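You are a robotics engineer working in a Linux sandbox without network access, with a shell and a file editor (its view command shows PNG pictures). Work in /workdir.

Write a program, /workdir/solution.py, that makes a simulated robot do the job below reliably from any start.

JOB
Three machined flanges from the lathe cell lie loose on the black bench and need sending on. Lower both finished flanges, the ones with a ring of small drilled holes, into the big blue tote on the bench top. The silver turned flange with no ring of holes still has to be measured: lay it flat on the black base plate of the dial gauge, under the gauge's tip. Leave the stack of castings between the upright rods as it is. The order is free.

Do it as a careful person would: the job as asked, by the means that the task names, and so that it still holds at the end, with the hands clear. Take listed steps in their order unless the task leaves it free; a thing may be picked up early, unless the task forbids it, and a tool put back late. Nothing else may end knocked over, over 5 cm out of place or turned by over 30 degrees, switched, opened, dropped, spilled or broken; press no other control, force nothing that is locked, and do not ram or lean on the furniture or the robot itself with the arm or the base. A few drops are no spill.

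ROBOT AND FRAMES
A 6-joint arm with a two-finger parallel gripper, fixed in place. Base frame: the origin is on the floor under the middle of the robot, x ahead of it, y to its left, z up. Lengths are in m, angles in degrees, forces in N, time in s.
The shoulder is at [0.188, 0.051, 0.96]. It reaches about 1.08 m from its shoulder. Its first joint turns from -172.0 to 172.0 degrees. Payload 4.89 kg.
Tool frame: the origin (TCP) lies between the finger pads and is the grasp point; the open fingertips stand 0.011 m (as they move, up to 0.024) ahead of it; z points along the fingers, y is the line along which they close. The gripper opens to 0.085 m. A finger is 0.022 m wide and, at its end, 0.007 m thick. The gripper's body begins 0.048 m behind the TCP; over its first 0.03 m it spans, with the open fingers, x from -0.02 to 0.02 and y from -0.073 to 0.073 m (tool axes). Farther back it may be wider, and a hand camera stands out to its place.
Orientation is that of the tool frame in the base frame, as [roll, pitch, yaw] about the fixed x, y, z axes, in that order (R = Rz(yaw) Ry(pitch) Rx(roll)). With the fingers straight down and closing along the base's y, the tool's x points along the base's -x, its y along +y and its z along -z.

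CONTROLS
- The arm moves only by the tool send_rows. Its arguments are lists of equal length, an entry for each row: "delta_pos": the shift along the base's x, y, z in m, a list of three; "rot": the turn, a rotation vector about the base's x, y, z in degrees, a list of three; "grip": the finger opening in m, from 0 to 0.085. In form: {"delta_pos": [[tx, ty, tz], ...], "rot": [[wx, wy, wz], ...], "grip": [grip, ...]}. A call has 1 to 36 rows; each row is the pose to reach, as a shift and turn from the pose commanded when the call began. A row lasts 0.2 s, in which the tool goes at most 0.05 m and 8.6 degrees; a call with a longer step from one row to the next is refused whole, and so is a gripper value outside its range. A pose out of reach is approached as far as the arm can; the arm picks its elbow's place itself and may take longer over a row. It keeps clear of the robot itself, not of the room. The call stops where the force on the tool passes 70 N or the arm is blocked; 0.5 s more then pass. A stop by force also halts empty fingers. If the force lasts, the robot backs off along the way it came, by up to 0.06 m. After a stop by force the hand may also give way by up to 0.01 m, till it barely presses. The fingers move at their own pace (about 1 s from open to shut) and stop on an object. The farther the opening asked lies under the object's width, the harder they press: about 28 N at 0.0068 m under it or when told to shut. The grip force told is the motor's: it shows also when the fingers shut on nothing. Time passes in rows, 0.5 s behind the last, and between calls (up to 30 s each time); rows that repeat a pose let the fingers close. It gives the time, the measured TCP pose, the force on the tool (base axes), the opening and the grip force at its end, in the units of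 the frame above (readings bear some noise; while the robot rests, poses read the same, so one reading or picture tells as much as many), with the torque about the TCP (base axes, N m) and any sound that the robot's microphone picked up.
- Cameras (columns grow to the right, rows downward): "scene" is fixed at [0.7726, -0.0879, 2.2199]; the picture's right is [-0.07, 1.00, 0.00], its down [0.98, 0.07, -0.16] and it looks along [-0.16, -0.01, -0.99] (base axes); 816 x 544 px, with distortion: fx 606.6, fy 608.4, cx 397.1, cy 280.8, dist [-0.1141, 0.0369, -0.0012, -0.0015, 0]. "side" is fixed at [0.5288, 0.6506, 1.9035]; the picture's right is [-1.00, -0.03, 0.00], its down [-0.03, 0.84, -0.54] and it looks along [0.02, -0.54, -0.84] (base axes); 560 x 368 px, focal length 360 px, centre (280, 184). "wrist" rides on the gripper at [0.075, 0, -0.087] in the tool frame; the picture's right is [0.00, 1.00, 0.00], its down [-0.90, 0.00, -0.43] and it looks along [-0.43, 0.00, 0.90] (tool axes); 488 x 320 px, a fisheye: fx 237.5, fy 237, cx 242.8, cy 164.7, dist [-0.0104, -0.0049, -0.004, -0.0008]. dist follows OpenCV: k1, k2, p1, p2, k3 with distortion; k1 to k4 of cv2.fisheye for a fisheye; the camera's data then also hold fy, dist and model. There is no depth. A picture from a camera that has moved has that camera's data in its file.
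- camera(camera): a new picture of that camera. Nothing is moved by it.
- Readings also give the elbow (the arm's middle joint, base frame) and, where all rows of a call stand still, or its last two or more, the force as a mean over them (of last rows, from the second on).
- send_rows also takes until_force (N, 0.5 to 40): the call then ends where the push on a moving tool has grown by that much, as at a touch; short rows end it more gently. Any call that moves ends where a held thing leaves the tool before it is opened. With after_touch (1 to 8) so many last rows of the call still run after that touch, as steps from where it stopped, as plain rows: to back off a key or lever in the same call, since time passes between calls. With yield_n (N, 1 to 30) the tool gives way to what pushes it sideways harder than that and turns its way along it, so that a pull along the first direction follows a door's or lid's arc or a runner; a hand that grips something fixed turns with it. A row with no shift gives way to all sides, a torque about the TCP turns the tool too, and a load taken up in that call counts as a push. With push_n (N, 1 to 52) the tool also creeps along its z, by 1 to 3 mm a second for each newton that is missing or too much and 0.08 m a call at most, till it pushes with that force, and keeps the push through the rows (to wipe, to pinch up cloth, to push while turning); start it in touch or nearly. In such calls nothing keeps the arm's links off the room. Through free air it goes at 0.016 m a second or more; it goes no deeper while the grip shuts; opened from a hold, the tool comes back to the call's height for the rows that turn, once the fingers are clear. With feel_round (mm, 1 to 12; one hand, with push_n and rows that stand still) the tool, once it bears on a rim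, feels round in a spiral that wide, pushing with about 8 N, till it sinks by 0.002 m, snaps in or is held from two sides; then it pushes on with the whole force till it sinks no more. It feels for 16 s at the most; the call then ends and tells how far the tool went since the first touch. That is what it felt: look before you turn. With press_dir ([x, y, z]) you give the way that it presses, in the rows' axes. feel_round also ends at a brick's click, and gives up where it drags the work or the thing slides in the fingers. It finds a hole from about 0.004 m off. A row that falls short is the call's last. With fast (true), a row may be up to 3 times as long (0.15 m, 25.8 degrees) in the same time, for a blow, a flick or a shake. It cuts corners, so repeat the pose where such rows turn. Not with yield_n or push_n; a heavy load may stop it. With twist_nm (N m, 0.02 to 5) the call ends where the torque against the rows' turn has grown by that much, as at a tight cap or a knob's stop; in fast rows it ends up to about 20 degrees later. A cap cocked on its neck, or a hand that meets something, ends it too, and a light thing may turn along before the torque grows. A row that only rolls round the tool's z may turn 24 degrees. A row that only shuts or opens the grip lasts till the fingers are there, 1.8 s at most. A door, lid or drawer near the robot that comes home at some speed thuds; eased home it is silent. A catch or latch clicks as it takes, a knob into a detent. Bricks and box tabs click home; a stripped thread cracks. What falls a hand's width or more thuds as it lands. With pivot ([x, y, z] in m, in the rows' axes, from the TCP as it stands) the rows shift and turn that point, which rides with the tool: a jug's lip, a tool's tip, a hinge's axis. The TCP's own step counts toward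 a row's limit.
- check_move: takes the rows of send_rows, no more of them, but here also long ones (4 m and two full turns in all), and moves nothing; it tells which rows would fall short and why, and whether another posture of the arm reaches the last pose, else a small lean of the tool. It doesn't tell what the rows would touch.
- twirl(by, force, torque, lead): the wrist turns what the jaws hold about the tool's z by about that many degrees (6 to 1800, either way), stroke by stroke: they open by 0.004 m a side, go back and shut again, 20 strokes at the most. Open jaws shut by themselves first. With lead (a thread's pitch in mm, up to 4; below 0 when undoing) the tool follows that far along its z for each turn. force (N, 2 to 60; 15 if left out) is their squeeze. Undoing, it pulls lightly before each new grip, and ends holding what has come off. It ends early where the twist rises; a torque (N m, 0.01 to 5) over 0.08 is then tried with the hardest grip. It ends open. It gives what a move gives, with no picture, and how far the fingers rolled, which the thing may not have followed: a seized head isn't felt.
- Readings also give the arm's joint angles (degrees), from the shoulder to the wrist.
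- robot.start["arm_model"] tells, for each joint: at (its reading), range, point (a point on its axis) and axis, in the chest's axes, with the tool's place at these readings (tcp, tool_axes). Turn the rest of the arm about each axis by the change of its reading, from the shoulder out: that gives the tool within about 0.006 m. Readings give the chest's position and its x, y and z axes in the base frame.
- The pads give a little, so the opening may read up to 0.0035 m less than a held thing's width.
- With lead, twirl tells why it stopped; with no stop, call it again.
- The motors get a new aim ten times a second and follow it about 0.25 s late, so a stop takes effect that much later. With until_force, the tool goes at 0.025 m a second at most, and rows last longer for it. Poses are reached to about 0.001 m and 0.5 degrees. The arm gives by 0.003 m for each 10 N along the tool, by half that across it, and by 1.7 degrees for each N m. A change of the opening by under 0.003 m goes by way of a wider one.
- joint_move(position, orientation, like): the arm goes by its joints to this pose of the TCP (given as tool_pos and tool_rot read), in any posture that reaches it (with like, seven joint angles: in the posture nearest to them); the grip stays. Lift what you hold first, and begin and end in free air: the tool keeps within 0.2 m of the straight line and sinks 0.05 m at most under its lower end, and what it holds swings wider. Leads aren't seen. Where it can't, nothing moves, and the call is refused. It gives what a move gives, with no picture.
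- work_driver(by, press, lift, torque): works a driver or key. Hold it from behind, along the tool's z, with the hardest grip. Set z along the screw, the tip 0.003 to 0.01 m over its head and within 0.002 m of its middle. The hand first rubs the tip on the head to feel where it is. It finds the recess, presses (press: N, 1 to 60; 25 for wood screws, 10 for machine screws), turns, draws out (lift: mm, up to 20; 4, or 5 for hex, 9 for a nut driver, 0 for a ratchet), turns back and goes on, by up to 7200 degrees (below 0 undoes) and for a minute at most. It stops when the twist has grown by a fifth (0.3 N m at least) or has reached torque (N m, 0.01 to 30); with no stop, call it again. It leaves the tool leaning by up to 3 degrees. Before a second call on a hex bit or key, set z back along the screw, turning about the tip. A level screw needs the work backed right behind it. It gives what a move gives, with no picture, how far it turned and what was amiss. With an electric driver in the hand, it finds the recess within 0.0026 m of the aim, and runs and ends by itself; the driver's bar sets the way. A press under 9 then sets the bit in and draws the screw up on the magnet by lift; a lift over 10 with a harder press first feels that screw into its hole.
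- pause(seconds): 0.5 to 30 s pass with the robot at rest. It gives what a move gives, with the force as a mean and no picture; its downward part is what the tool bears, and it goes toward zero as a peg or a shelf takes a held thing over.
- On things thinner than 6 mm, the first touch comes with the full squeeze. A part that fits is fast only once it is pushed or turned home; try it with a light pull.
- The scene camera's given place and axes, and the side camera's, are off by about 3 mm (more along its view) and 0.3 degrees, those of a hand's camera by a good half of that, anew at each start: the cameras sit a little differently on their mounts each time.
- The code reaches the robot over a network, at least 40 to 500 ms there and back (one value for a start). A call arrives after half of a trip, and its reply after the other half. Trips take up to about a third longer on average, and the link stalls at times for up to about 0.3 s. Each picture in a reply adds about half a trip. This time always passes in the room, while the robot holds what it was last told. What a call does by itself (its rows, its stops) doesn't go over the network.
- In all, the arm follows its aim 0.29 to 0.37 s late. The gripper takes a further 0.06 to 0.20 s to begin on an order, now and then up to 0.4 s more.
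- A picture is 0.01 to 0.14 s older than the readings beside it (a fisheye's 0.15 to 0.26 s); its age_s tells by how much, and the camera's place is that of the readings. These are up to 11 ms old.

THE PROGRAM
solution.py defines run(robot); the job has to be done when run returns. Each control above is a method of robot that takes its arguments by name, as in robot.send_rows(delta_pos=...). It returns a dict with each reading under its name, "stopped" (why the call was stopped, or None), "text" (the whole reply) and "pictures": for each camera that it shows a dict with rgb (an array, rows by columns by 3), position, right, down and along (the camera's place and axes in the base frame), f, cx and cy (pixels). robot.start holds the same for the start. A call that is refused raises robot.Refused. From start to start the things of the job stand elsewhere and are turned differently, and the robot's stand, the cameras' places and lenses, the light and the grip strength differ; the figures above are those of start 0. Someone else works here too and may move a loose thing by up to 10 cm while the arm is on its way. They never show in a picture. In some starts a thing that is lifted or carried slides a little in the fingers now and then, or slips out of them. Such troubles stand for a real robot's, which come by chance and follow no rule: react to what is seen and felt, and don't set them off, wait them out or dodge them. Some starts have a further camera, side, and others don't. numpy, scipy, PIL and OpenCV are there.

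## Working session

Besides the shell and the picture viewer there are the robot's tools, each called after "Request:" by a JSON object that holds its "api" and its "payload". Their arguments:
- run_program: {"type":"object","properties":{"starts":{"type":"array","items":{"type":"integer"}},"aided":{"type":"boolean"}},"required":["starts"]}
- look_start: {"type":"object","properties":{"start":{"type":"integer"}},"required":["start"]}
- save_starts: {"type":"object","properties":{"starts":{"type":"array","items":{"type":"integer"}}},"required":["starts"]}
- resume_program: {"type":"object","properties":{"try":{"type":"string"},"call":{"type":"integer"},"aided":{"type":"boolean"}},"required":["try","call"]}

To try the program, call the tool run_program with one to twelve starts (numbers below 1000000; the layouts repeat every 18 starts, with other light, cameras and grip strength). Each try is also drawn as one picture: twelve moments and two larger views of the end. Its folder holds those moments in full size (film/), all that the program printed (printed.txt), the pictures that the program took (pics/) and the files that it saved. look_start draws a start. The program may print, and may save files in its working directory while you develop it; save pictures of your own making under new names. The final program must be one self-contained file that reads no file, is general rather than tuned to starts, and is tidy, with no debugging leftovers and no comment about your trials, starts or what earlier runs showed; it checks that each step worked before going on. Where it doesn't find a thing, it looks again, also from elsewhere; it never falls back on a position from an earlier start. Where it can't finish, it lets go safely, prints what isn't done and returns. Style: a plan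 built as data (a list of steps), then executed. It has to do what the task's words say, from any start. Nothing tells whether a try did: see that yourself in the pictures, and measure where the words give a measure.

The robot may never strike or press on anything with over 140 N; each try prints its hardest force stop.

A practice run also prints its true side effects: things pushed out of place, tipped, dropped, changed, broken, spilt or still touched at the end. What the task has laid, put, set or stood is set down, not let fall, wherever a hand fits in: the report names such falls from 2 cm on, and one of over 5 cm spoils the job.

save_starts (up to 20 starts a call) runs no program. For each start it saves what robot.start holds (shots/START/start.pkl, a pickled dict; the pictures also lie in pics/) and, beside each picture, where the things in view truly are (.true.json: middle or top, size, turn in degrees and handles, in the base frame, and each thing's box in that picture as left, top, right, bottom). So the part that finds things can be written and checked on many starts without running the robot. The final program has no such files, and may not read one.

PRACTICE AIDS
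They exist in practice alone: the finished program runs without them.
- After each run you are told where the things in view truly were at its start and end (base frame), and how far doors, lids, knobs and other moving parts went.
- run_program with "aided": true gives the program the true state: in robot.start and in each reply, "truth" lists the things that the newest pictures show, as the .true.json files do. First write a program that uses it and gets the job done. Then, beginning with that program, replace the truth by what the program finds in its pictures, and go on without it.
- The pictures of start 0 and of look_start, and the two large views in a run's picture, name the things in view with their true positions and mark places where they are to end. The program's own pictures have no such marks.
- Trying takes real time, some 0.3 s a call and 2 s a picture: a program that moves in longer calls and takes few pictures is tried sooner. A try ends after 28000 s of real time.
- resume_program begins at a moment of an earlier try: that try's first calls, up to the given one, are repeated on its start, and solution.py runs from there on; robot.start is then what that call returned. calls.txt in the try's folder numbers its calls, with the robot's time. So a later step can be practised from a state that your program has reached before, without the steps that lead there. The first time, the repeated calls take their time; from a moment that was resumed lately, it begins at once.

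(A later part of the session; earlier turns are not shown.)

View /workdir/pics/z.png

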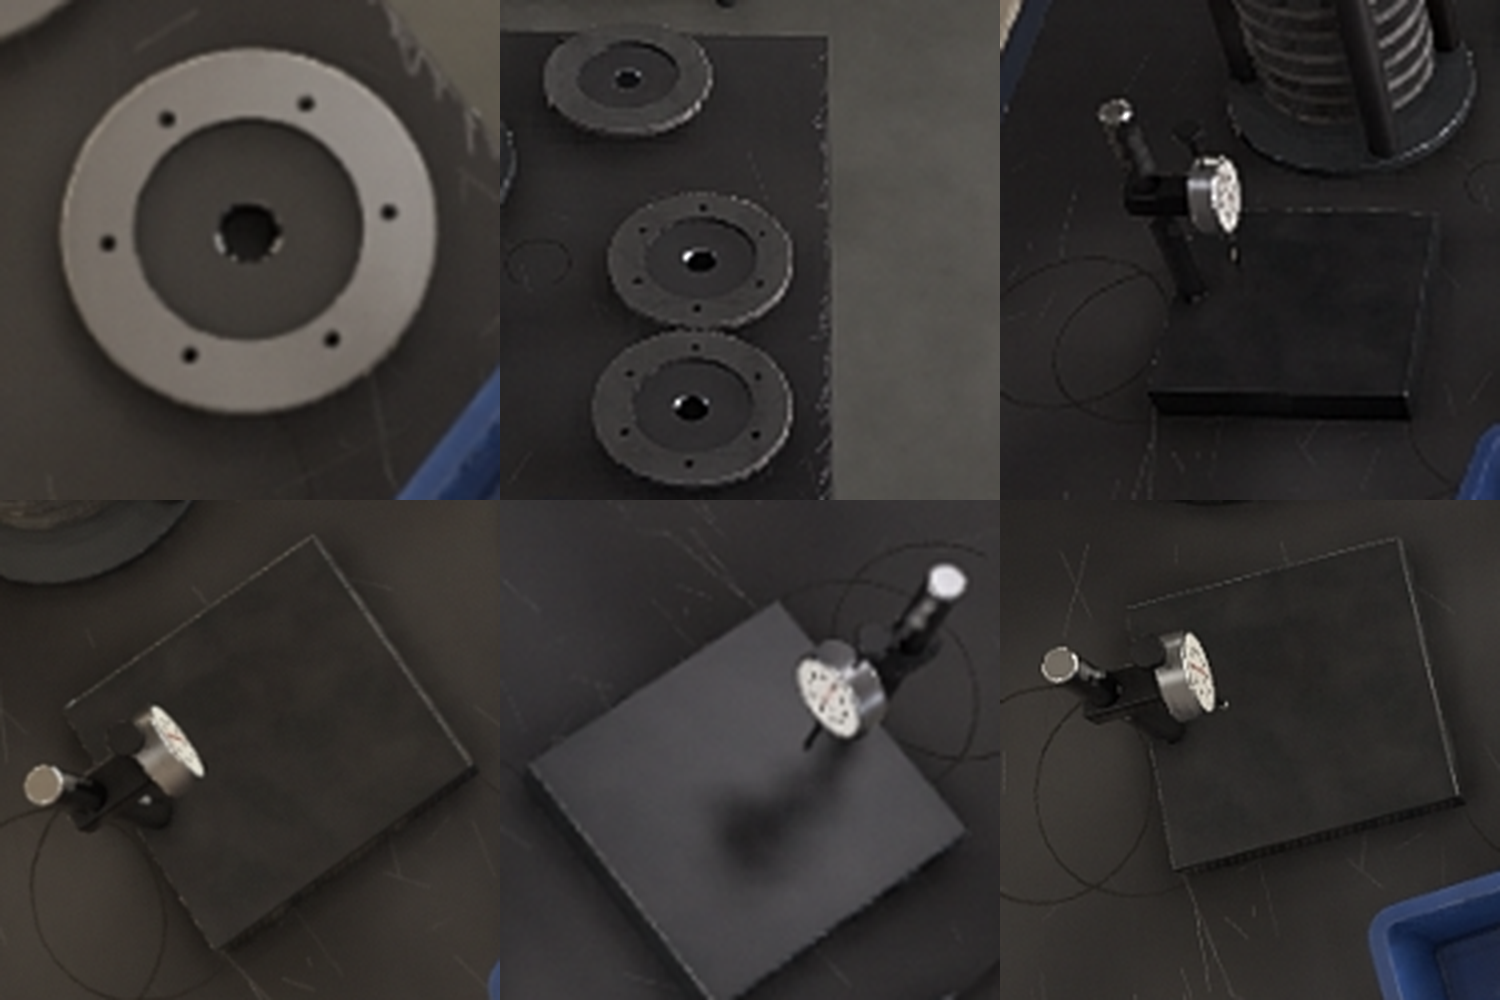

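View /workdir/pics/z2.png

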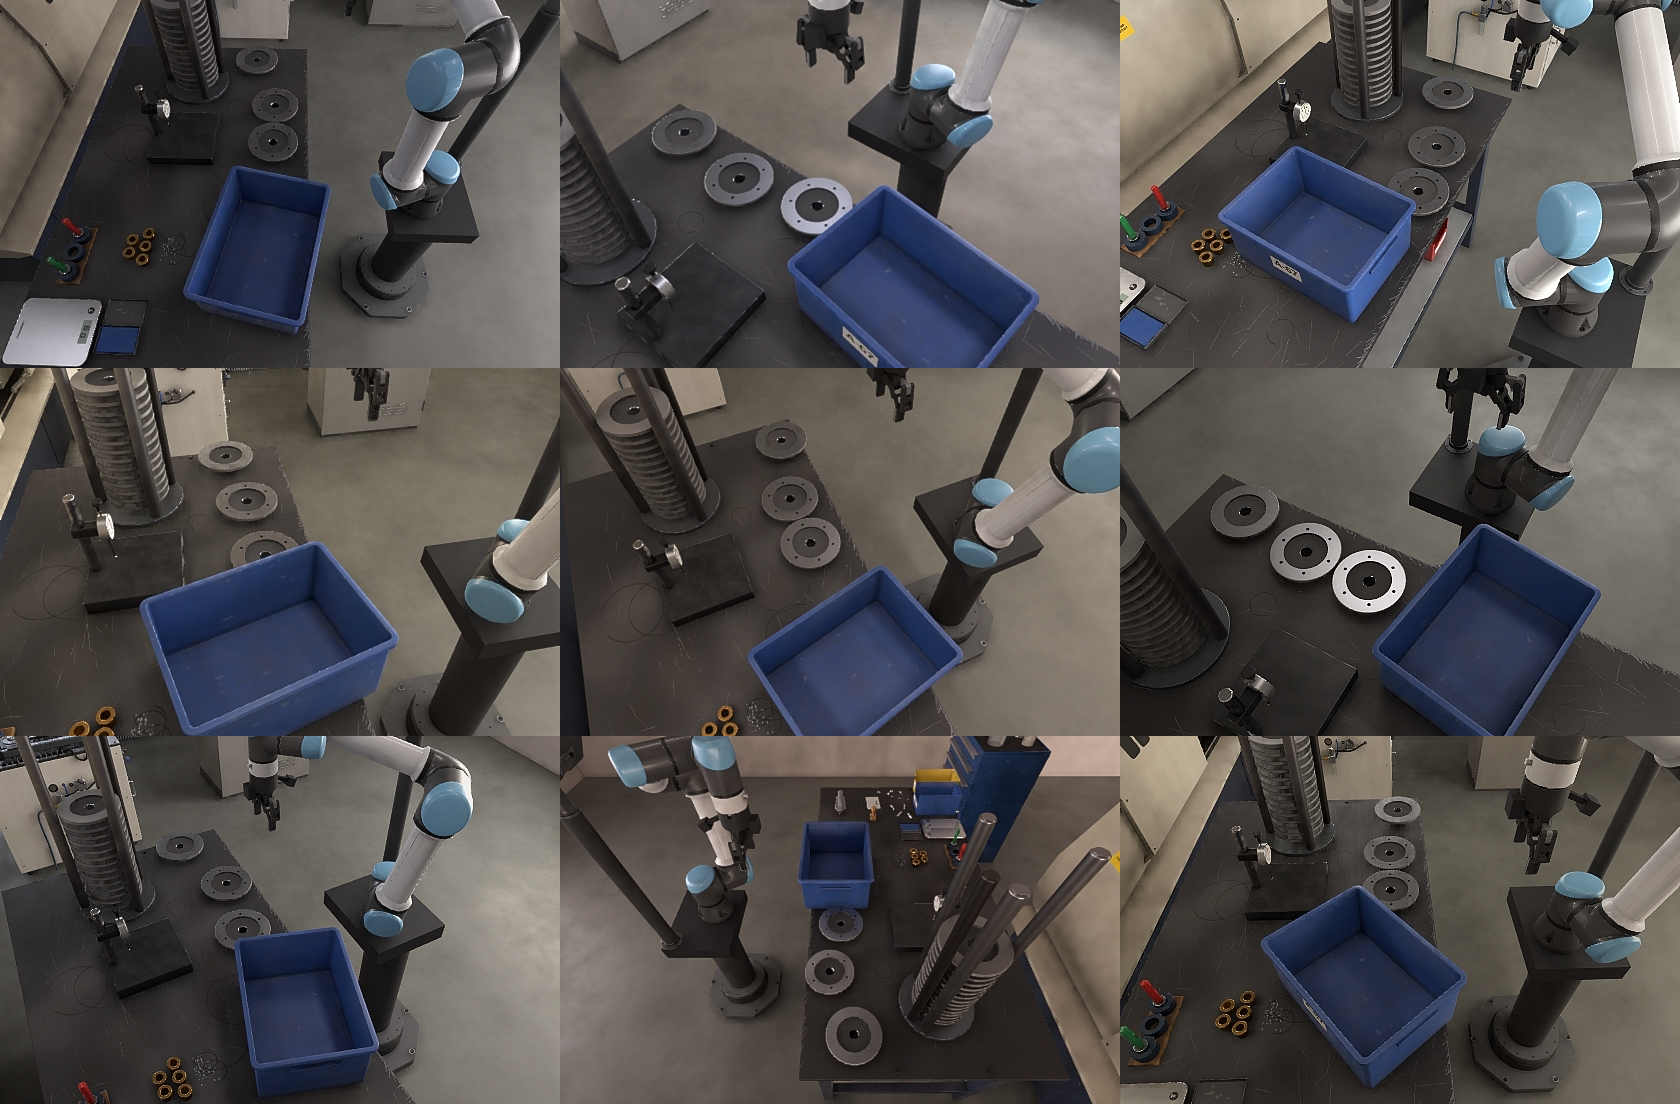

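```bash
cd /workdir; mkdir -p dev; cat > dev/base.py <<'E'
import numpy as np, cv2, pickle
from scipy.spatial.transform import Rotation as Rot

def down(yaw=0.0):
    return Rot.from_euler('z', yaw, degrees=True) * Rot.from_euler('xyz', [180, 0, 180], degrees=True)

class Arm:
    def __init__(s, robot):
        s.r = robot; s.last = robot.start; s.grip = min(0.085, robot.start['finger_gap']); s.n = 0
    @property
    def p(s): return np.array(s.last['tool_pos'])
    @property
    def R(s): return Rot.from_euler('xyz', s.last['tool_rot'], degrees=True)
    def move(s, p=None, R=None, grip=None, step=0.04, rstep=8.0, hold=0, **kw):
        if grip is not None: s.grip = grip
        for _ in range(4):
            d = np.zeros(3) if p is None else np.array(p) - s.p
            w = np.zeros(3) if R is None else (R * s.R.inv()).as_rotvec(degrees=True)
            n = int(max(1, np.ceil(np.linalg.norm(d) / step), np.ceil(np.linalg.norm(w) / rstep)))
            m = min(n, 36 - hold)
            f = [(i + 1) / n for i in range(m)]; f += [f[-1]] * hold
            s.last = s.r.send_rows(delta_pos=[list(map(float, d * k)) for k in f], rot=[list(map(float, w * k)) for k in f], grip=[s.grip] * len(f), **kw)
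            if s.last['stopped'] or m == n: break
        s.show()
        return s.last
    def show(s):
        l = s.last
        print('t', l['time'], l['tool_pos'], l['tool_rot'], 'F', l['ft_force'], 'T', l['torque'], 'gap', l['finger_gap'], l['grasp_force'], 'stop', l['stopped'], list(l.get('pictures', {})))
    def pic(s, cam, name):
        r = s.r.camera(camera=cam)
        pickle.dump(r['pictures'][cam], open(f'{name}.pkl', 'wb'))
        return r['pictures'][cam]
E
cat > dev/e1.py <<'E'
def look_pose(cam_pos, target, yaw_ref=None):
    a = np.array(target) - np.array(cam_pos); a /= np.linalg.norm(a)
    right = np.cross(a, [0, 0, 1.0]) if yaw_ref is None else np.array([-np.sin(np.radians(yaw_ref)), np.cos(np.radians(yaw_ref)), 0])
    right /= np.linalg.norm(right)
    dn = np.cross(a, right)
    C = np.array([[0, 1, 0], [-0.9032, 0, -0.4293], [-0.4293, 0, 0.9032]]).T
    R = Rot.from_matrix(np.array([right, dn, a]).T @ C.T)
    return np.array(cam_pos) - R.apply([0.075, 0, -0.087]), R

def run(robot):
    a = Arm(robot)
    a.move([0.58, -0.37, 1.05], down(0)); print(a.last['text'])
    a.pic('wrist', 'a0')
    a.move([0.58, -0.37, 0.93], down(0))
    a.pic('wrist', 'a1')
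    a.move([0.66, -0.37, 0.93], down(0))
    a.pic('wrist', 'a2')
    a.move([0.78, -0.2, 1.05], down(0))
    a.pic('wrist', 'a3')
    a.move([0.75, -0.2, 0.93], down(0))
    a.pic('wrist', 'a4')
    a.move([0.6, -0.3, 1.0], down(0))
    a.move([0.42, -0.45, 1.0], down(0))
    a.move([0.42, -0.45, 0.95], Rot.from_euler('y', -30, degrees=True) * down(0))
    a.pic('wrist', 'a5')
    a.move([0.43, -0.45, 0.90], Rot.from_euler('y', -45, degrees=True) * down(0))
    a.pic('wrist', 'a6')
    a.pic('side', 'a7')
    print(a.last['text'])
E
cat dev/base.py dev/e1.py > solution.py
```

```text
(no output)
```

Request:
{"api": "run_program", "payload": {"starts": [0], "aided": true}}

```text
start 0: the program ran to its end; ended at 17 s after 17 calls; force stops 0; side effects: none; picture: runs/002_start0/film.png
truly, at the start (base frame, m): drilled flange middle [0.58, -0.185, 0.866], turned -90.0 degrees; finished parts box middle [0.585, 0.256, 0.94], turned 78.0 degrees; drilled flange middle [0.58, -0.37, 0.866], turned -90.0 degrees; turned flange middle [0.67, -0.64, 0.866], turned 85.0 degrees; gauge table top [0.875, -0.2, 0.89], turned -90.0 degrees
truly, at the end (base frame, m): drilled flange middle [0.58, -0.185, 0.866], turned -90.0 degrees; finished parts box middle [0.585, 0.256, 0.94], turned 78.0 degrees; drilled flange middle [0.58, -0.37, 0.866], turned -90.0 degrees; turned flange middle [0.67, -0.64, 0.866], turned 85.0 degrees; gauge table top [0.875, -0.2, 0.89], turned -90.0 degrees
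truly, parts that move: gauge plunger slides from 0 (shut) to 18 (open) mm: -0 at the start, -0 to -0 on the way, -0 at the end
t 2.5 [0.5802, -0.3706, 1.0504] [180.0, -0.1, -180.0] F [-0.5, -0.8, -0.2] T [0.01, -0.01, -0.01] gap 0.0852 0.2 stop None []
time: 2.5
tool_pos: [0.5802, -0.3706, 1.0504]
tool_rot: [180.0, -0.1, -180.0]
ft_force: [-0.5, -0.8, -0.2]
torque: [0.01, -0.01, -0.01]
finger_gap: 0.0852
grasp_force: 0.2
joint angles: [-47.5, 19.1, 0.0, 81.1, 100.1, 90.1, -47.5]
elbow: [0.1572, -0.0987, 1.3625]
joints allow a turn about the tool's z of: [220.0, -120.0]
chest position: [0.0001, 0.0, 0.9599]
chest axes: [[1.0, 0.0001, 0.0], [-0.0001, 1.0, 0.0], [0.0, 0.0, 1.0]]
t 4.0 [0.5802, -0.3696, 0.9304] [180.0, 0.0, -180.0] F [0.5, -0.6, 1.1] T [0.01, -0.01, 0.01] gap 0.0852 0.1 stop None []
t 6.1 [0.6589, -0.3703, 0.9313] [180.0, 0.0, -180.0] F [0.4, 0.3, -0.8] T [0.04, 0.01, 0.01] gap 0.0852 0.0 stop None []
t 8.2 [0.7804, -0.1991, 1.0484] [-179.9, 0.0, -180.0] F [1.1, 1.1, -0.5] T [-0.04, -0.02, 0.01] gap 0.0852 0.1 stop None []
t 10.7 [0.7516, -0.2016, 0.9307] [180.0, 0.0, -180.0] F [-0.9, 0.8, 0.8] T [0.03, -0.03, -0.01] gap 0.0852 0.2 stop None []
t 12.5 [0.5988, -0.299, 0.9998] [179.9, 0.2, 180.0] F [-0.5, -0.2, 0.7] T [0.01, -0.04, 0.01] gap 0.0852 0.1 stop None []
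t 14.3 [0.4205, -0.4502, 0.9994] [179.9, 0.2, 180.0] F [0.2, -0.4, -0.8] T [-0.01, -0.01, 0.01] gap 0.0852 0.1 stop None []
t 15.8 [0.4195, -0.45, 0.9498] [180.0, 29.6, -179.9] F [0.6, 1.1, 0.7] T [0.03, -0.02, 0.01] gap 0.0852 0.0 stop None []
t 16.9 [0.4293, -0.4505, 0.8991] [-180.0, 44.8, 179.6] F [-0.2, 0.2, -0.2] T [0.02, -0.03, -0.05] gap 0.0852 0.0 stop None []
time: 16.9
tool_pos: [0.4293, -0.4505, 0.8991]
tool_rot: [-180.0, 44.8, 179.6]
ft_force: [-0.2, 0.2, -0.2]
torque: [0.02, -0.03, -0.05]
finger_gap: 0.0852
grasp_force: 0.0
joint angles: [-82.0, 18.0, 0.0, 123.8, 150.0, 45.8, -78.2]
elbow: [0.0833, -0.1301, 1.3629]
joints allow a turn about the tool's z of: [250.0, -90.0]
chest position: [0.0, 0.0, 0.9599]
chest axes: [[1.0, 0.0, 0.0], [0.0, 1.0, 0.0001], [0.0, -0.0001, 1.0]]
```

```bash
cd /workdir; ls -R runs/002_start0 | head -50; cat runs/002_start0/calls.txt; cat > dev/mont.py <<'E'
import sys,pickle
from PIL import Image
out=sys.argv[1]; cols=int(sys.argv[2]); sc=float(sys.argv[3])
ims=[]
for f in sys.argv[4:]:
    im=Image.fromarray(pickle.load(open(f,'rb'))['rgb']) if f.endswith('pkl') else Image.open(f).convert('RGB')
    ims.append(im.resize((int(im.width*sc),int(im.height*sc)),Image.LANCZOS))
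w=max(i.width for i in ims);h=max(i.height for i in ims)
W=Image.new('RGB',(w*cols,h*((len(ims)+cols-1)//cols)))
for k,i in enumerate(ims): W.paste(i,((k%cols)*w,(k//cols)*h))
W.save(out)
E
```

```text
runs/002_start0:
a0.pkl
a1.pkl
a2.pkl
a3.pkl
a4.pkl
a5.pkl
a6.pkl
a7.pkl
calls.txt
film
film.png
pics
printed.txt
solution.py

runs/002_start0/film:
00_0s.png
01_0s.png
02_6s.png
03_6s.png
04_6s.png
05_6s.png
06_12s.png
07_12s.png
08_12s.png
09_12s.png
10_17s.png
11_17s.png

runs/002_start0/pics:
000_scene.json
000_scene.png
000_side.json
000_side.png
000_wrist.json
000_wrist.png
002_wrist.json
002_wrist.png
004_wrist.json
004_wrist.png
007_wrist.json
007_wrist.png
009_wrist.json
009_wrist.png
011_wrist.json
011_wrist.png
016_wrist.json
016_wrist.png
018_wrist.json
1 2.5 s send_rows
2 2.6 s camera
3 4.0 s send_rows
4 4.1 s camera
5 6.1 s send_rows
6 6.1 s camera
7 8.2 s send_rows
8 8.3 s camera
9 10.7 s send_rows
10 10.8 s camera
11 12.5 s send_rows
12 14.3 s send_rows
13 15.8 s send_rows
14 15.8 s camera
15 16.9 s send_rows
16 17.0 s camera
17 17.1 s camera
```

```bash
cd /workdir; python3 dev/mont.py pics/z.png 2 1.7 runs/002_start0/a{1,2,3,4,5,6}.pkl
```

```text
(no output)
```

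View /workdir/pics/z.png

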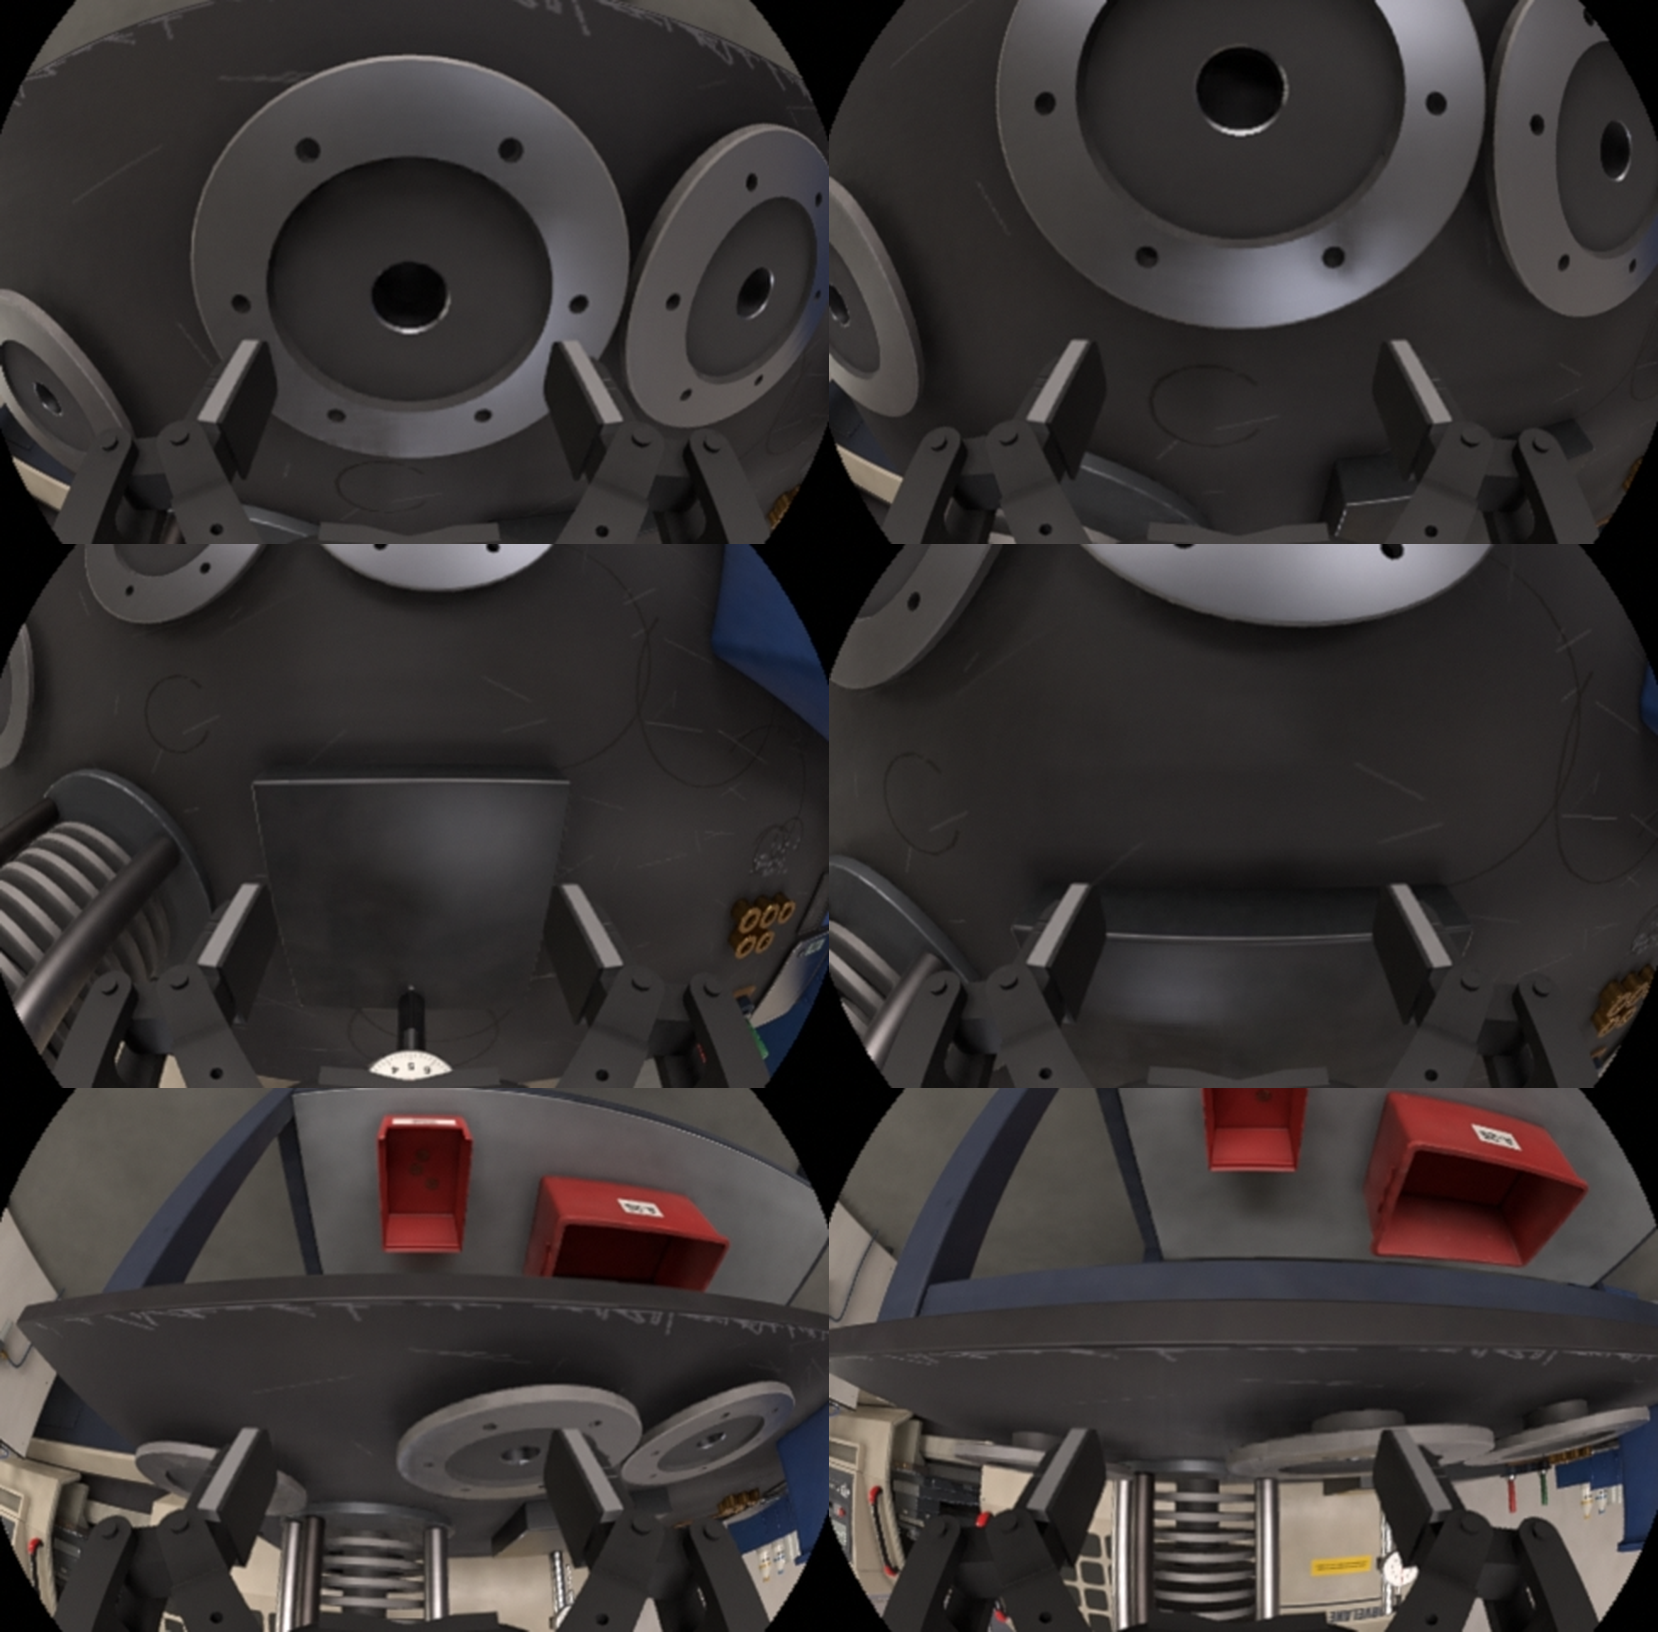

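```bash
cd /workdir; cat > dev/e2.py <<'E'
def run(robot):
    a = Arm(robot)
    a.move([0.6, -0.2, 1.1], down(0))
    # gauge from the front, camera on the far side of the tool
    for i,(p,pitch,yaw) in enumerate([([0.84,-0.2,1.0],-20,0),([0.86,-0.2,0.97],-35,0),([0.86,-0.14,0.97],-35,-35),([0.9,-0.08,0.97],-35,-70),([0.85,-0.2,1.15],0,0)]):
        R = Rot.from_euler('z', yaw, degrees=True)*Rot.from_euler('y', pitch, degrees=True) * down(0)
        a.move(p, R)
        robot.pause(seconds=0.5)
        a.pic('wrist', f'b{i}')
    a.move([0.6, -0.3, 1.1], down(0))
    a.move([0.42, -0.37, 1.0], down(0))
    a.move([0.43, -0.37, 0.90], Rot.from_euler('y', -45, degrees=True) * down(0))
    a.move([0.43, -0.37, 0.90], Rot.from_euler('y', -60, degrees=True) * down(0))
    robot.pause(seconds=0.5)
    a.pic('wrist', 'b5')
E
cat dev/base.py dev/e2.py > solution.py
```

```text
(no output)
```

Request:
{"api": "run_program", "payload": {"starts": [0], "aided": true}}

```text
start 0: the program ran to its end; ended at 26 s after 22 calls; force stops 0; side effects: none; picture: runs/003_start0/film.png
truly, at the start (base frame, m): drilled flange middle [0.58, -0.185, 0.866], turned -90.0 degrees; finished parts box middle [0.585, 0.256, 0.94], turned 78.0 degrees; drilled flange middle [0.58, -0.37, 0.866], turned -90.0 degrees; turned flange middle [0.67, -0.64, 0.866], turned 85.0 degrees; gauge table top [0.875, -0.2, 0.89], turned -90.0 degrees
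truly, at the end (base frame, m): drilled flange middle [0.58, -0.185, 0.866], turned -90.0 degrees; finished parts box middle [0.585, 0.256, 0.94], turned 78.0 degrees; drilled flange middle [0.58, -0.37, 0.866], turned -90.0 degrees; turned flange middle [0.67, -0.64, 0.866], turned 85.0 degrees; gauge table top [0.875, -0.2, 0.89], turned -90.0 degrees
truly, parts that move: gauge plunger slides from 0 (shut) to 18 (open) mm: -0 at the start, -0 to -0 on the way, -0 at the end
t 2.7 [0.6008, -0.2006, 1.0998] [180.0, -0.1, -180.0] F [-0.7, -0.9, -0.2] T [0.02, -0.02, -0.01] gap 0.0852 0.2 stop None []
t 4.7 [0.8397, -0.1992, 0.9996] [179.9, 19.7, 179.9] F [-0.1, 0.9, 1.0] T [0.01, -0.02, 0.05] gap 0.0852 0.1 stop None []
t 6.9 [0.8594, -0.2012, 0.9712] [-180.0, 35.3, 179.9] F [0.6, -0.3, -0.9] T [0.05, 0.03, -0.01] gap 0.0852 0.1 stop None []
t 9.7 [0.8602, -0.1385, 0.9703] [-179.9, 35.3, 145.3] F [0.7, 0.4, 0.2] T [0.02, 0.02, 0.0] gap 0.0852 0.1 stop None []
t 12.6 [0.9004, -0.0809, 0.97] [-179.9, 35.0, 109.9] F [-0.2, 0.2, 0.5] T [-0.01, 0.02, 0.03] gap 0.0852 0.1 stop None []
t 16.6 [0.8508, -0.1958, 1.1437] [-179.4, 1.2, 177.9] F [0.1, -0.3, -0.3] T [-0.02, 0.01, 0.02] gap 0.0852 0.1 stop None []
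t 20.0 [0.5989, -0.3003, 1.1] [179.9, 0.0, 179.8] F [0.2, -0.3, -0.7] T [0.04, 0.0, 0.05] gap 0.0852 0.1 stop None []
t 21.9 [0.4207, -0.3696, 0.9994] [-179.8, -0.3, -179.7] F [-0.9, -0.1, 0.1] T [0.02, 0.0, 0.0] gap 0.0852 0.1 stop None []
t 23.7 [0.4298, -0.3701, 0.8997] [179.9, 44.8, 179.7] F [-0.7, -0.6, 0.3] T [0.02, -0.01, 0.03] gap 0.0852 0.0 stop None []
t 24.8 [0.4298, -0.3695, 0.9005] [-179.9, 60.2, -179.6] F [-0.4, -1.0, 0.4] T [0.02, -0.03, 0.03] gap 0.0852 0.1 stop None []
```

```bash
cd /workdir; python3 dev/mont.py pics/z.png 2 1.7 runs/003_start0/b{0,1,2,3,4,5}.pkl
```

```text
(no output)
```

View /workdir/pics/z.png

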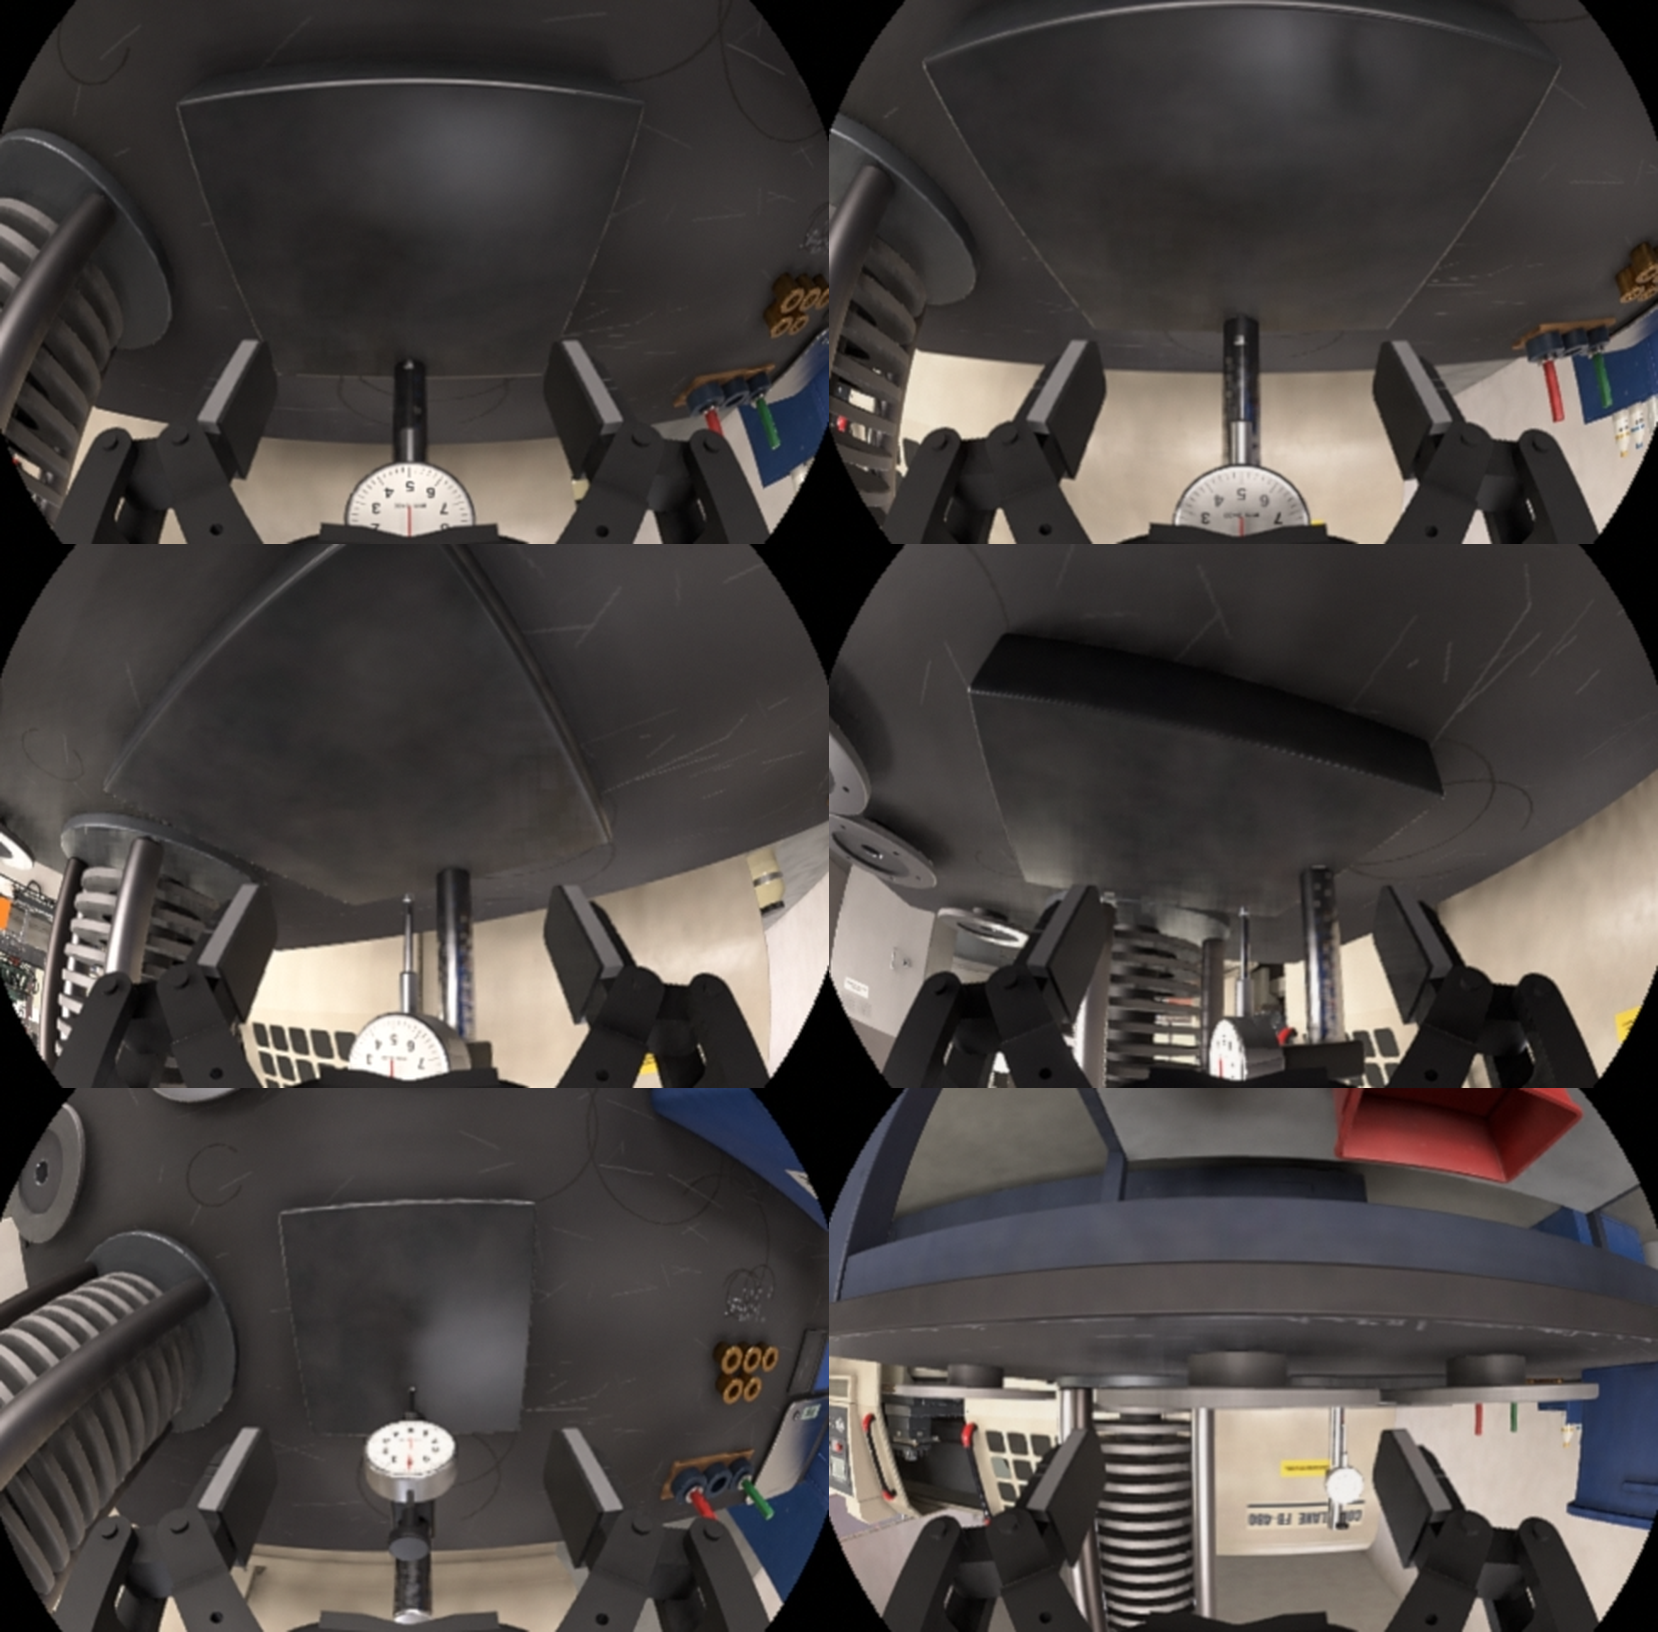

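```bash
cd /workdir; cat > dev/cam.py <<'E'
import numpy as np, cv2, pickle
def K(p): return np.array([[p['f'],0,p['cx']],[0,p.get('fy',p['f']),p['cy']],[0,0,1.]])
def axes(p): return np.array([p['right'],p['down'],p['along']],float)
def rays(p,uv):
    uv=np.array(uv,float).reshape(-1,1,2)
    if p.get('model')=='fisheye': n=cv2.fisheye.undistortPoints(uv,K(p),np.array(p['dist'],float))
    else: n=cv2.undistortPoints(uv,K(p),np.array(p.get('dist',np.zeros(5)),float))
    d=np.c_[n.reshape(-1,2),np.ones(len(uv))]@axes(p)
    return d/np.linalg.norm(d,axis=1)[:,None]
def onz(p,uv,z):
    d=rays(p,uv); o=np.array(p['position']); return o+d*((z-o[2])/d[:,2])[:,None]
def tri(obs):
    A=np.zeros((3,3));b=np.zeros(3);L=[]
    for p,uv in obs:
        d=rays(p,uv)[0];M=np.eye(3)-np.outer(d,d);A+=M;b+=M@p['position'];L.append((M,p['position']))
    x=np.linalg.solve(A,b);return x.round(4),[round(float(np.linalg.norm(M@(x-o))),4) for M,o in L]
def ld(f): return pickle.load(open(f,'rb'))
E
cat > dev/t1.py <<'E'
from cam import *
b=[ld(f'../runs/003_start0/b{i}.pkl') for i in range(6)]
def m(i,x,y): return b[i],[(x-(i%2)*829+.5)/1.7-.5,(y-(i//2)*544+.5)/1.7-.5]
print('tip',tri([m(0,409,362),m(1,1241,334),m(2,407,895),m(3,1243,907),m(4,412,1387)]))
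print('sleeve end',tri([m(0,409,430),m(1,1241,422),m(2,408,972),m(3,1243,982)]))
print('dial bottom',tri([m(0,409,462),m(1,1241,464),m(2,400,1012),m(3,1232,1018)]))
print('post foot',tri([m(1,1241,320),m(2,453,873),m(3,1317,872)]))
print('corner',tri([m(0,179,104),m(1,924,62),m(2,105,788),m(3,1025,882),m(4,280,1215)]))
print('corner',tri([m(0,643,102),m(1,1560,66),m(3,969,689),m(4,535,1204)]))
print('corner',tri([m(2,611,843),m(3,1443,795),m(4,520,1431)]))
for q in [m(4,280,1215),m(4,535,1204),m(4,520,1431),m(4,310,1433)]: print(onz(*q,0.89))
print('dial centre',tri([m(0,409,520),m(1,1241,528),m(3,1220,1058),m(4,410,1447),m(5,1344,1485)]))
# flange profile at x=0.58
def onx(p,uv,x):
    d=rays(p,uv); o=np.array(p['position']); return (o+d*((x-o[0])/d[:,0])[:,None]).round(4)
print(b[5]['position'])
for q in [(1189,1360),(1287,1360),(1189,1380),(1095,1392),(1095,1402)]: print(q,onx(*m(5,*q),0.58))
for q in [(1238,1352),(1238,1386),(1238,1390),(1238,1408)]: print(q,onx(*m(5,*q),0.49),onx(*m(5,*q),0.552))
a=[ld(f'../runs/002_start0/a{i}.pkl') for i in range(1,7)]
def n(i,x,y): return a[i],[(x-(i%2)*829+.5)/1.7-.5,(y-(i//2)*544+.5)/1.7-.5]
for z in (0.882,0.879,0.876,0.872):
  print(z)
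  for q in [(0,191,270),(0,630,270),(0,267,285),(0,553,285),(0,371,295),(0,451,295),(0,410,261),(0,410,334),(0,410,156),(0,410,412),(0,410,401),(0,240,302),(0,578,302),(1,1196,90),(1,1289,90),(1,1242,46),(1,1242,136),(1,1242,237),(1,1242,248)]:
    print('  ',q,(onz(*n(*q),z)[0]-[0.58,-0.37,0]).round(4))
E
cd dev; python3 t1.py
```

```text
tip (array([ 0.9456, -0.2024,  0.9222]), [0.0009, 0.0007, 0.0004, 0.0007, 0.0004])
sleeve end (array([ 0.9456, -0.2019,  0.9682]), [0.0003, 0.0001, 0.0011, 0.0008])
dial bottom (array([ 0.9388, -0.2018,  0.9898]), [0.0004, 0.0003, 0.0006, 0.001])
post foot (array([ 1.0007, -0.2023,  0.8902]), [0.0005, 0.0004, 0.0001])
corner (array([ 0.7901, -0.3091,  0.891 ]), [0.0003, 0.0004, 0.0012, 0.0017, 0.0023])
corner (array([ 0.7911, -0.0923,  0.8905]), [0.0007, 0.0011, 0.0015, 0.0015])
corner (array([ 1.0198, -0.0927,  0.8901]), [0.0011, 0.0018, 0.0008])
[[ 0.7923994  -0.31024076  0.89      ]]
[[ 0.79207647 -0.09338427  0.89      ]]
[[ 1.02087103 -0.0926215   0.89      ]]
[[ 1.01637376 -0.3144893   0.89      ]]
dial centre (array([ 0.935 , -0.2033,  1.0185]), [0.0029, 0.0019, 0.0046, 0.0019, 0.003])
[ 0.3173 -0.3703  0.8787]
(1189, 1360) [[ 0.58   -0.404   0.8532]]
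(1287, 1360) [[ 0.58   -0.3396  0.8532]]
(1189, 1380) [[ 0.58   -0.4039  0.8664]]
(1095, 1392) [[ 0.58   -0.4692  0.875 ]]
(1095, 1402) [[ 0.58   -0.4691  0.8818]]
(1238, 1352) [[ 0.49   -0.3713  0.8585]] [[ 0.552  -0.3716  0.8512]]
(1238, 1386) [[ 0.49   -0.3713  0.8731]] [[ 0.552  -0.3716  0.8712]]
(1238, 1390) [[ 0.49   -0.3713  0.8749]] [[ 0.552  -0.3716  0.8735]]
(1238, 1408) [[ 0.49   -0.3713  0.8826]] [[ 0.552  -0.3716  0.884 ]]
0.882
   (0, 191, 270) [-0.0145 -0.0917  0.882 ]
   (0, 630, 270) [-0.0142  0.089   0.882 ]
   (0, 267, 285) [-0.0076 -0.0576  0.882 ]
   (0, 553, 285) [-0.0075  0.0548  0.882 ]
   (0, 371, 295) [-0.0034 -0.0161  0.882 ]
   (0, 451, 295) [-0.0034  0.0144  0.882 ]
   (0, 410, 261) [-0.0174 -0.0011  0.882 ]
   (0, 410, 334) [ 0.0143 -0.0013  0.882 ]
   (0, 410, 156) [-0.0559 -0.001   0.882 ]
   (0, 410, 412) [ 0.058  -0.0016  0.882 ]
   (0, 410, 401) [ 0.0509 -0.0015  0.882 ]
   (0, 240, 302) [ 2.00e-04 -7.12e-02  8.82e-01]
   (0, 578, 302) [3.00e-04 6.73e-02 8.82e-01]
   (1, 1196, 90) [-1.00e-04 -1.57e-02  8.82e-01]
   (1, 1289, 90) [-1.00e-04  1.49e-02  8.82e-01]
   (1, 1242, 46) [-1.51e-02 -6.00e-04  8.82e-01]
   (1, 1242, 136) [ 1.60e-02 -6.00e-04  8.82e-01]
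   (1, 1242, 237) [ 5.22e-02 -7.00e-04  8.82e-01]
   (1, 1242, 248) [ 5.64e-02 -7.00e-04  8.82e-01]
0.879
   (0, 191, 270) [-0.0132 -0.0938  0.879 ]
   (0, 630, 270) [-0.0128  0.091   0.879 ]
   (0, 267, 285) [-0.0062 -0.0588  0.879 ]
   (0, 553, 285) [-0.006  0.056  0.879]
   (0, 371, 295) [-0.0018 -0.0165  0.879 ]
   (0, 451, 295) [-0.0018  0.0147  0.879 ]
   (0, 410, 261) [-0.0162 -0.0012  0.879 ]
   (0, 410, 334) [ 0.0163 -0.0013  0.879 ]
   (0, 410, 156) [-0.0555 -0.001   0.879 ]
   (0, 410, 412) [ 0.0609 -0.0016  0.879 ]
   (0, 410, 401) [ 0.0537 -0.0016  0.879 ]
   (0, 240, 302) [ 0.0018 -0.0728  0.879 ]
   (0, 578, 302) [0.002  0.0688 0.879 ]
   (1, 1196, 90) [-2.00e-04 -1.61e-02  8.79e-01]
   (1, 1289, 90) [-2.00e-04  1.52e-02  8.79e-01]
   (1, 1242, 46) [-1.55e-02 -6.00e-04  8.79e-01]
   (1, 1242, 136) [ 1.62e-02 -6.00e-04  8.79e-01]
   (1, 1242, 237) [ 5.32e-02 -7.00e-04  8.79e-01]
   (1, 1242, 248) [ 5.76e-02 -7.00e-04  8.79e-01]
0.876
   (0, 191, 270) [-0.0118 -0.0958  0.876 ]
   (0, 630, 270) [-0.0115  0.093   0.876 ]
   (0, 267, 285) [-0.0047 -0.0601  0.876 ]
   (0, 553, 285) [-0.0045  0.0573  0.876 ]
   (0, 371, 295) [-3.00e-04 -1.68e-02  8.76e-01]
   (0, 451, 295) [-2.00e-04  1.51e-02  8.76e-01]
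   (0, 410, 261) [-0.0149 -0.0012  0.876 ]
   (0, 410, 334) [ 0.0182 -0.0014  0.876 ]
   (0, 410, 156) [-0.0551 -0.001   0.876 ]
   (0, 410, 412) [ 0.0638 -0.0016  0.876 ]
   (0, 410, 401) [ 0.0564 -0.0016  0.876 ]
   (0, 240, 302) [ 0.0035 -0.0743  0.876 ]
   (0, 578, 302) [0.0036 0.0702 0.876 ]
   (1, 1196, 90) [-3.00e-04 -1.64e-02  8.76e-01]
   (1, 1289, 90) [-3.00e-04  1.55e-02  8.76e-01]
   (1, 1242, 46) [-1.59e-02 -6.00e-04  8.76e-01]
   (1, 1242, 136) [ 1.65e-02 -6.00e-04  8.76e-01]
   (1, 1242, 237) [ 5.43e-02 -7.00e-04  8.76e-01]
   (1, 1242, 248) [ 5.87e-02 -7.00e-04  8.76e-01]
0.872
   (0, 191, 270) [-0.0101 -0.0985  0.872 ]
   (0, 630, 270) [-0.0097  0.0956  0.872 ]
   (0, 267, 285) [-0.0028 -0.0618  0.872 ]
   (0, 553, 285) [-0.0026  0.0589  0.872 ]
   (0, 371, 295) [ 0.0018 -0.0173  0.872 ]
   (0, 451, 295) [0.0018 0.0155 0.872 ]
   (0, 410, 261) [-0.0133 -0.0012  0.872 ]
   (0, 410, 334) [ 0.0208 -0.0014  0.872 ]
   (0, 410, 156) [-0.0545 -0.0011  0.872 ]
   (0, 410, 412) [ 0.0677 -0.0017  0.872 ]
   (0, 410, 401) [ 0.0601 -0.0016  0.872 ]
   (0, 240, 302) [ 0.0056 -0.0764  0.872 ]
   (0, 578, 302) [0.0058 0.0722 0.872 ]
   (1, 1196, 90) [-4.00e-04 -1.68e-02  8.72e-01]
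   (1, 1289, 90) [-4.00e-04  1.60e-02  8.72e-01]
   (1, 1242, 46) [-1.65e-02 -6.00e-04  8.72e-01]
   (1, 1242, 136) [ 1.68e-02 -6.00e-04  8.72e-01]
   (1, 1242, 237) [ 5.57e-02 -7.00e-04  8.72e-01]
   (1, 1242, 248) [ 6.02e-02 -7.00e-04  8.72e-01]
```

```bash
cd /workdir; cat > dev/e3.py <<'E'
def run(robot):
    a = Arm(robot)
    c = np.array([0.58, -0.37]); u = np.array([0, -1.0])
    t = c + 0.05 * u
    a.move([*t, 0.93], down(0))
    a.move([*t, 0.90], down(0), hold=2)
    a.pic('wrist', 'c0')
    a.move([*t, 0.870], down(0), step=0.005, until_force=6)
    a.pic('wrist', 'c1')
    a.move(grip=0.0)
    a.move(hold=2)
    a.pic('wrist', 'c2')
    a.move([*t, 0.90], down(0), step=0.01, hold=3)
    a.pic('wrist', 'c3')
    a.move([*t, 1.0], down(0), step=0.02, hold=3)
    a.pic('wrist', 'c4'); a.pic('side', 'c5')
    a.last = robot.pause(seconds=5); a.show()
    a.pic('wrist', 'c6')
    print([x for x in robot.camera(camera='scene')['truth']])
    a.move([*t, 0.89], down(0), step=0.02, hold=3)
    a.move([*t, 0.86], down(0), step=0.005, until_force=6)
    a.move(grip=0.085)
    a.move([*t, 0.95], down(0))
    print(a.last['text'])
    # tote from above
    a.move([0.55, -0.2, 1.2], down(0))
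    a.move([0.60, 0.256, 1.2], down(0), hold=2)
    a.pic('wrist', 'c7')
    a.move([0.63, 0.256, 1.08], down(-12), hold=2)
    a.pic('wrist', 'c8')
    a.move([0.63, 0.256, 0.98], down(-12), hold=2)
    a.pic('wrist', 'c9')
    a.move([0.585, 0.256, 0.9], down(-12), hold=2)
    a.move([0.585, 0.256, 0.84], down(-12), step=0.005, until_force=4)
    a.move([0.585, 0.256, 1.2], down(-12), hold=2)
E
cat dev/base.py dev/e3.py > solution.py
```

```text
(no output)
```

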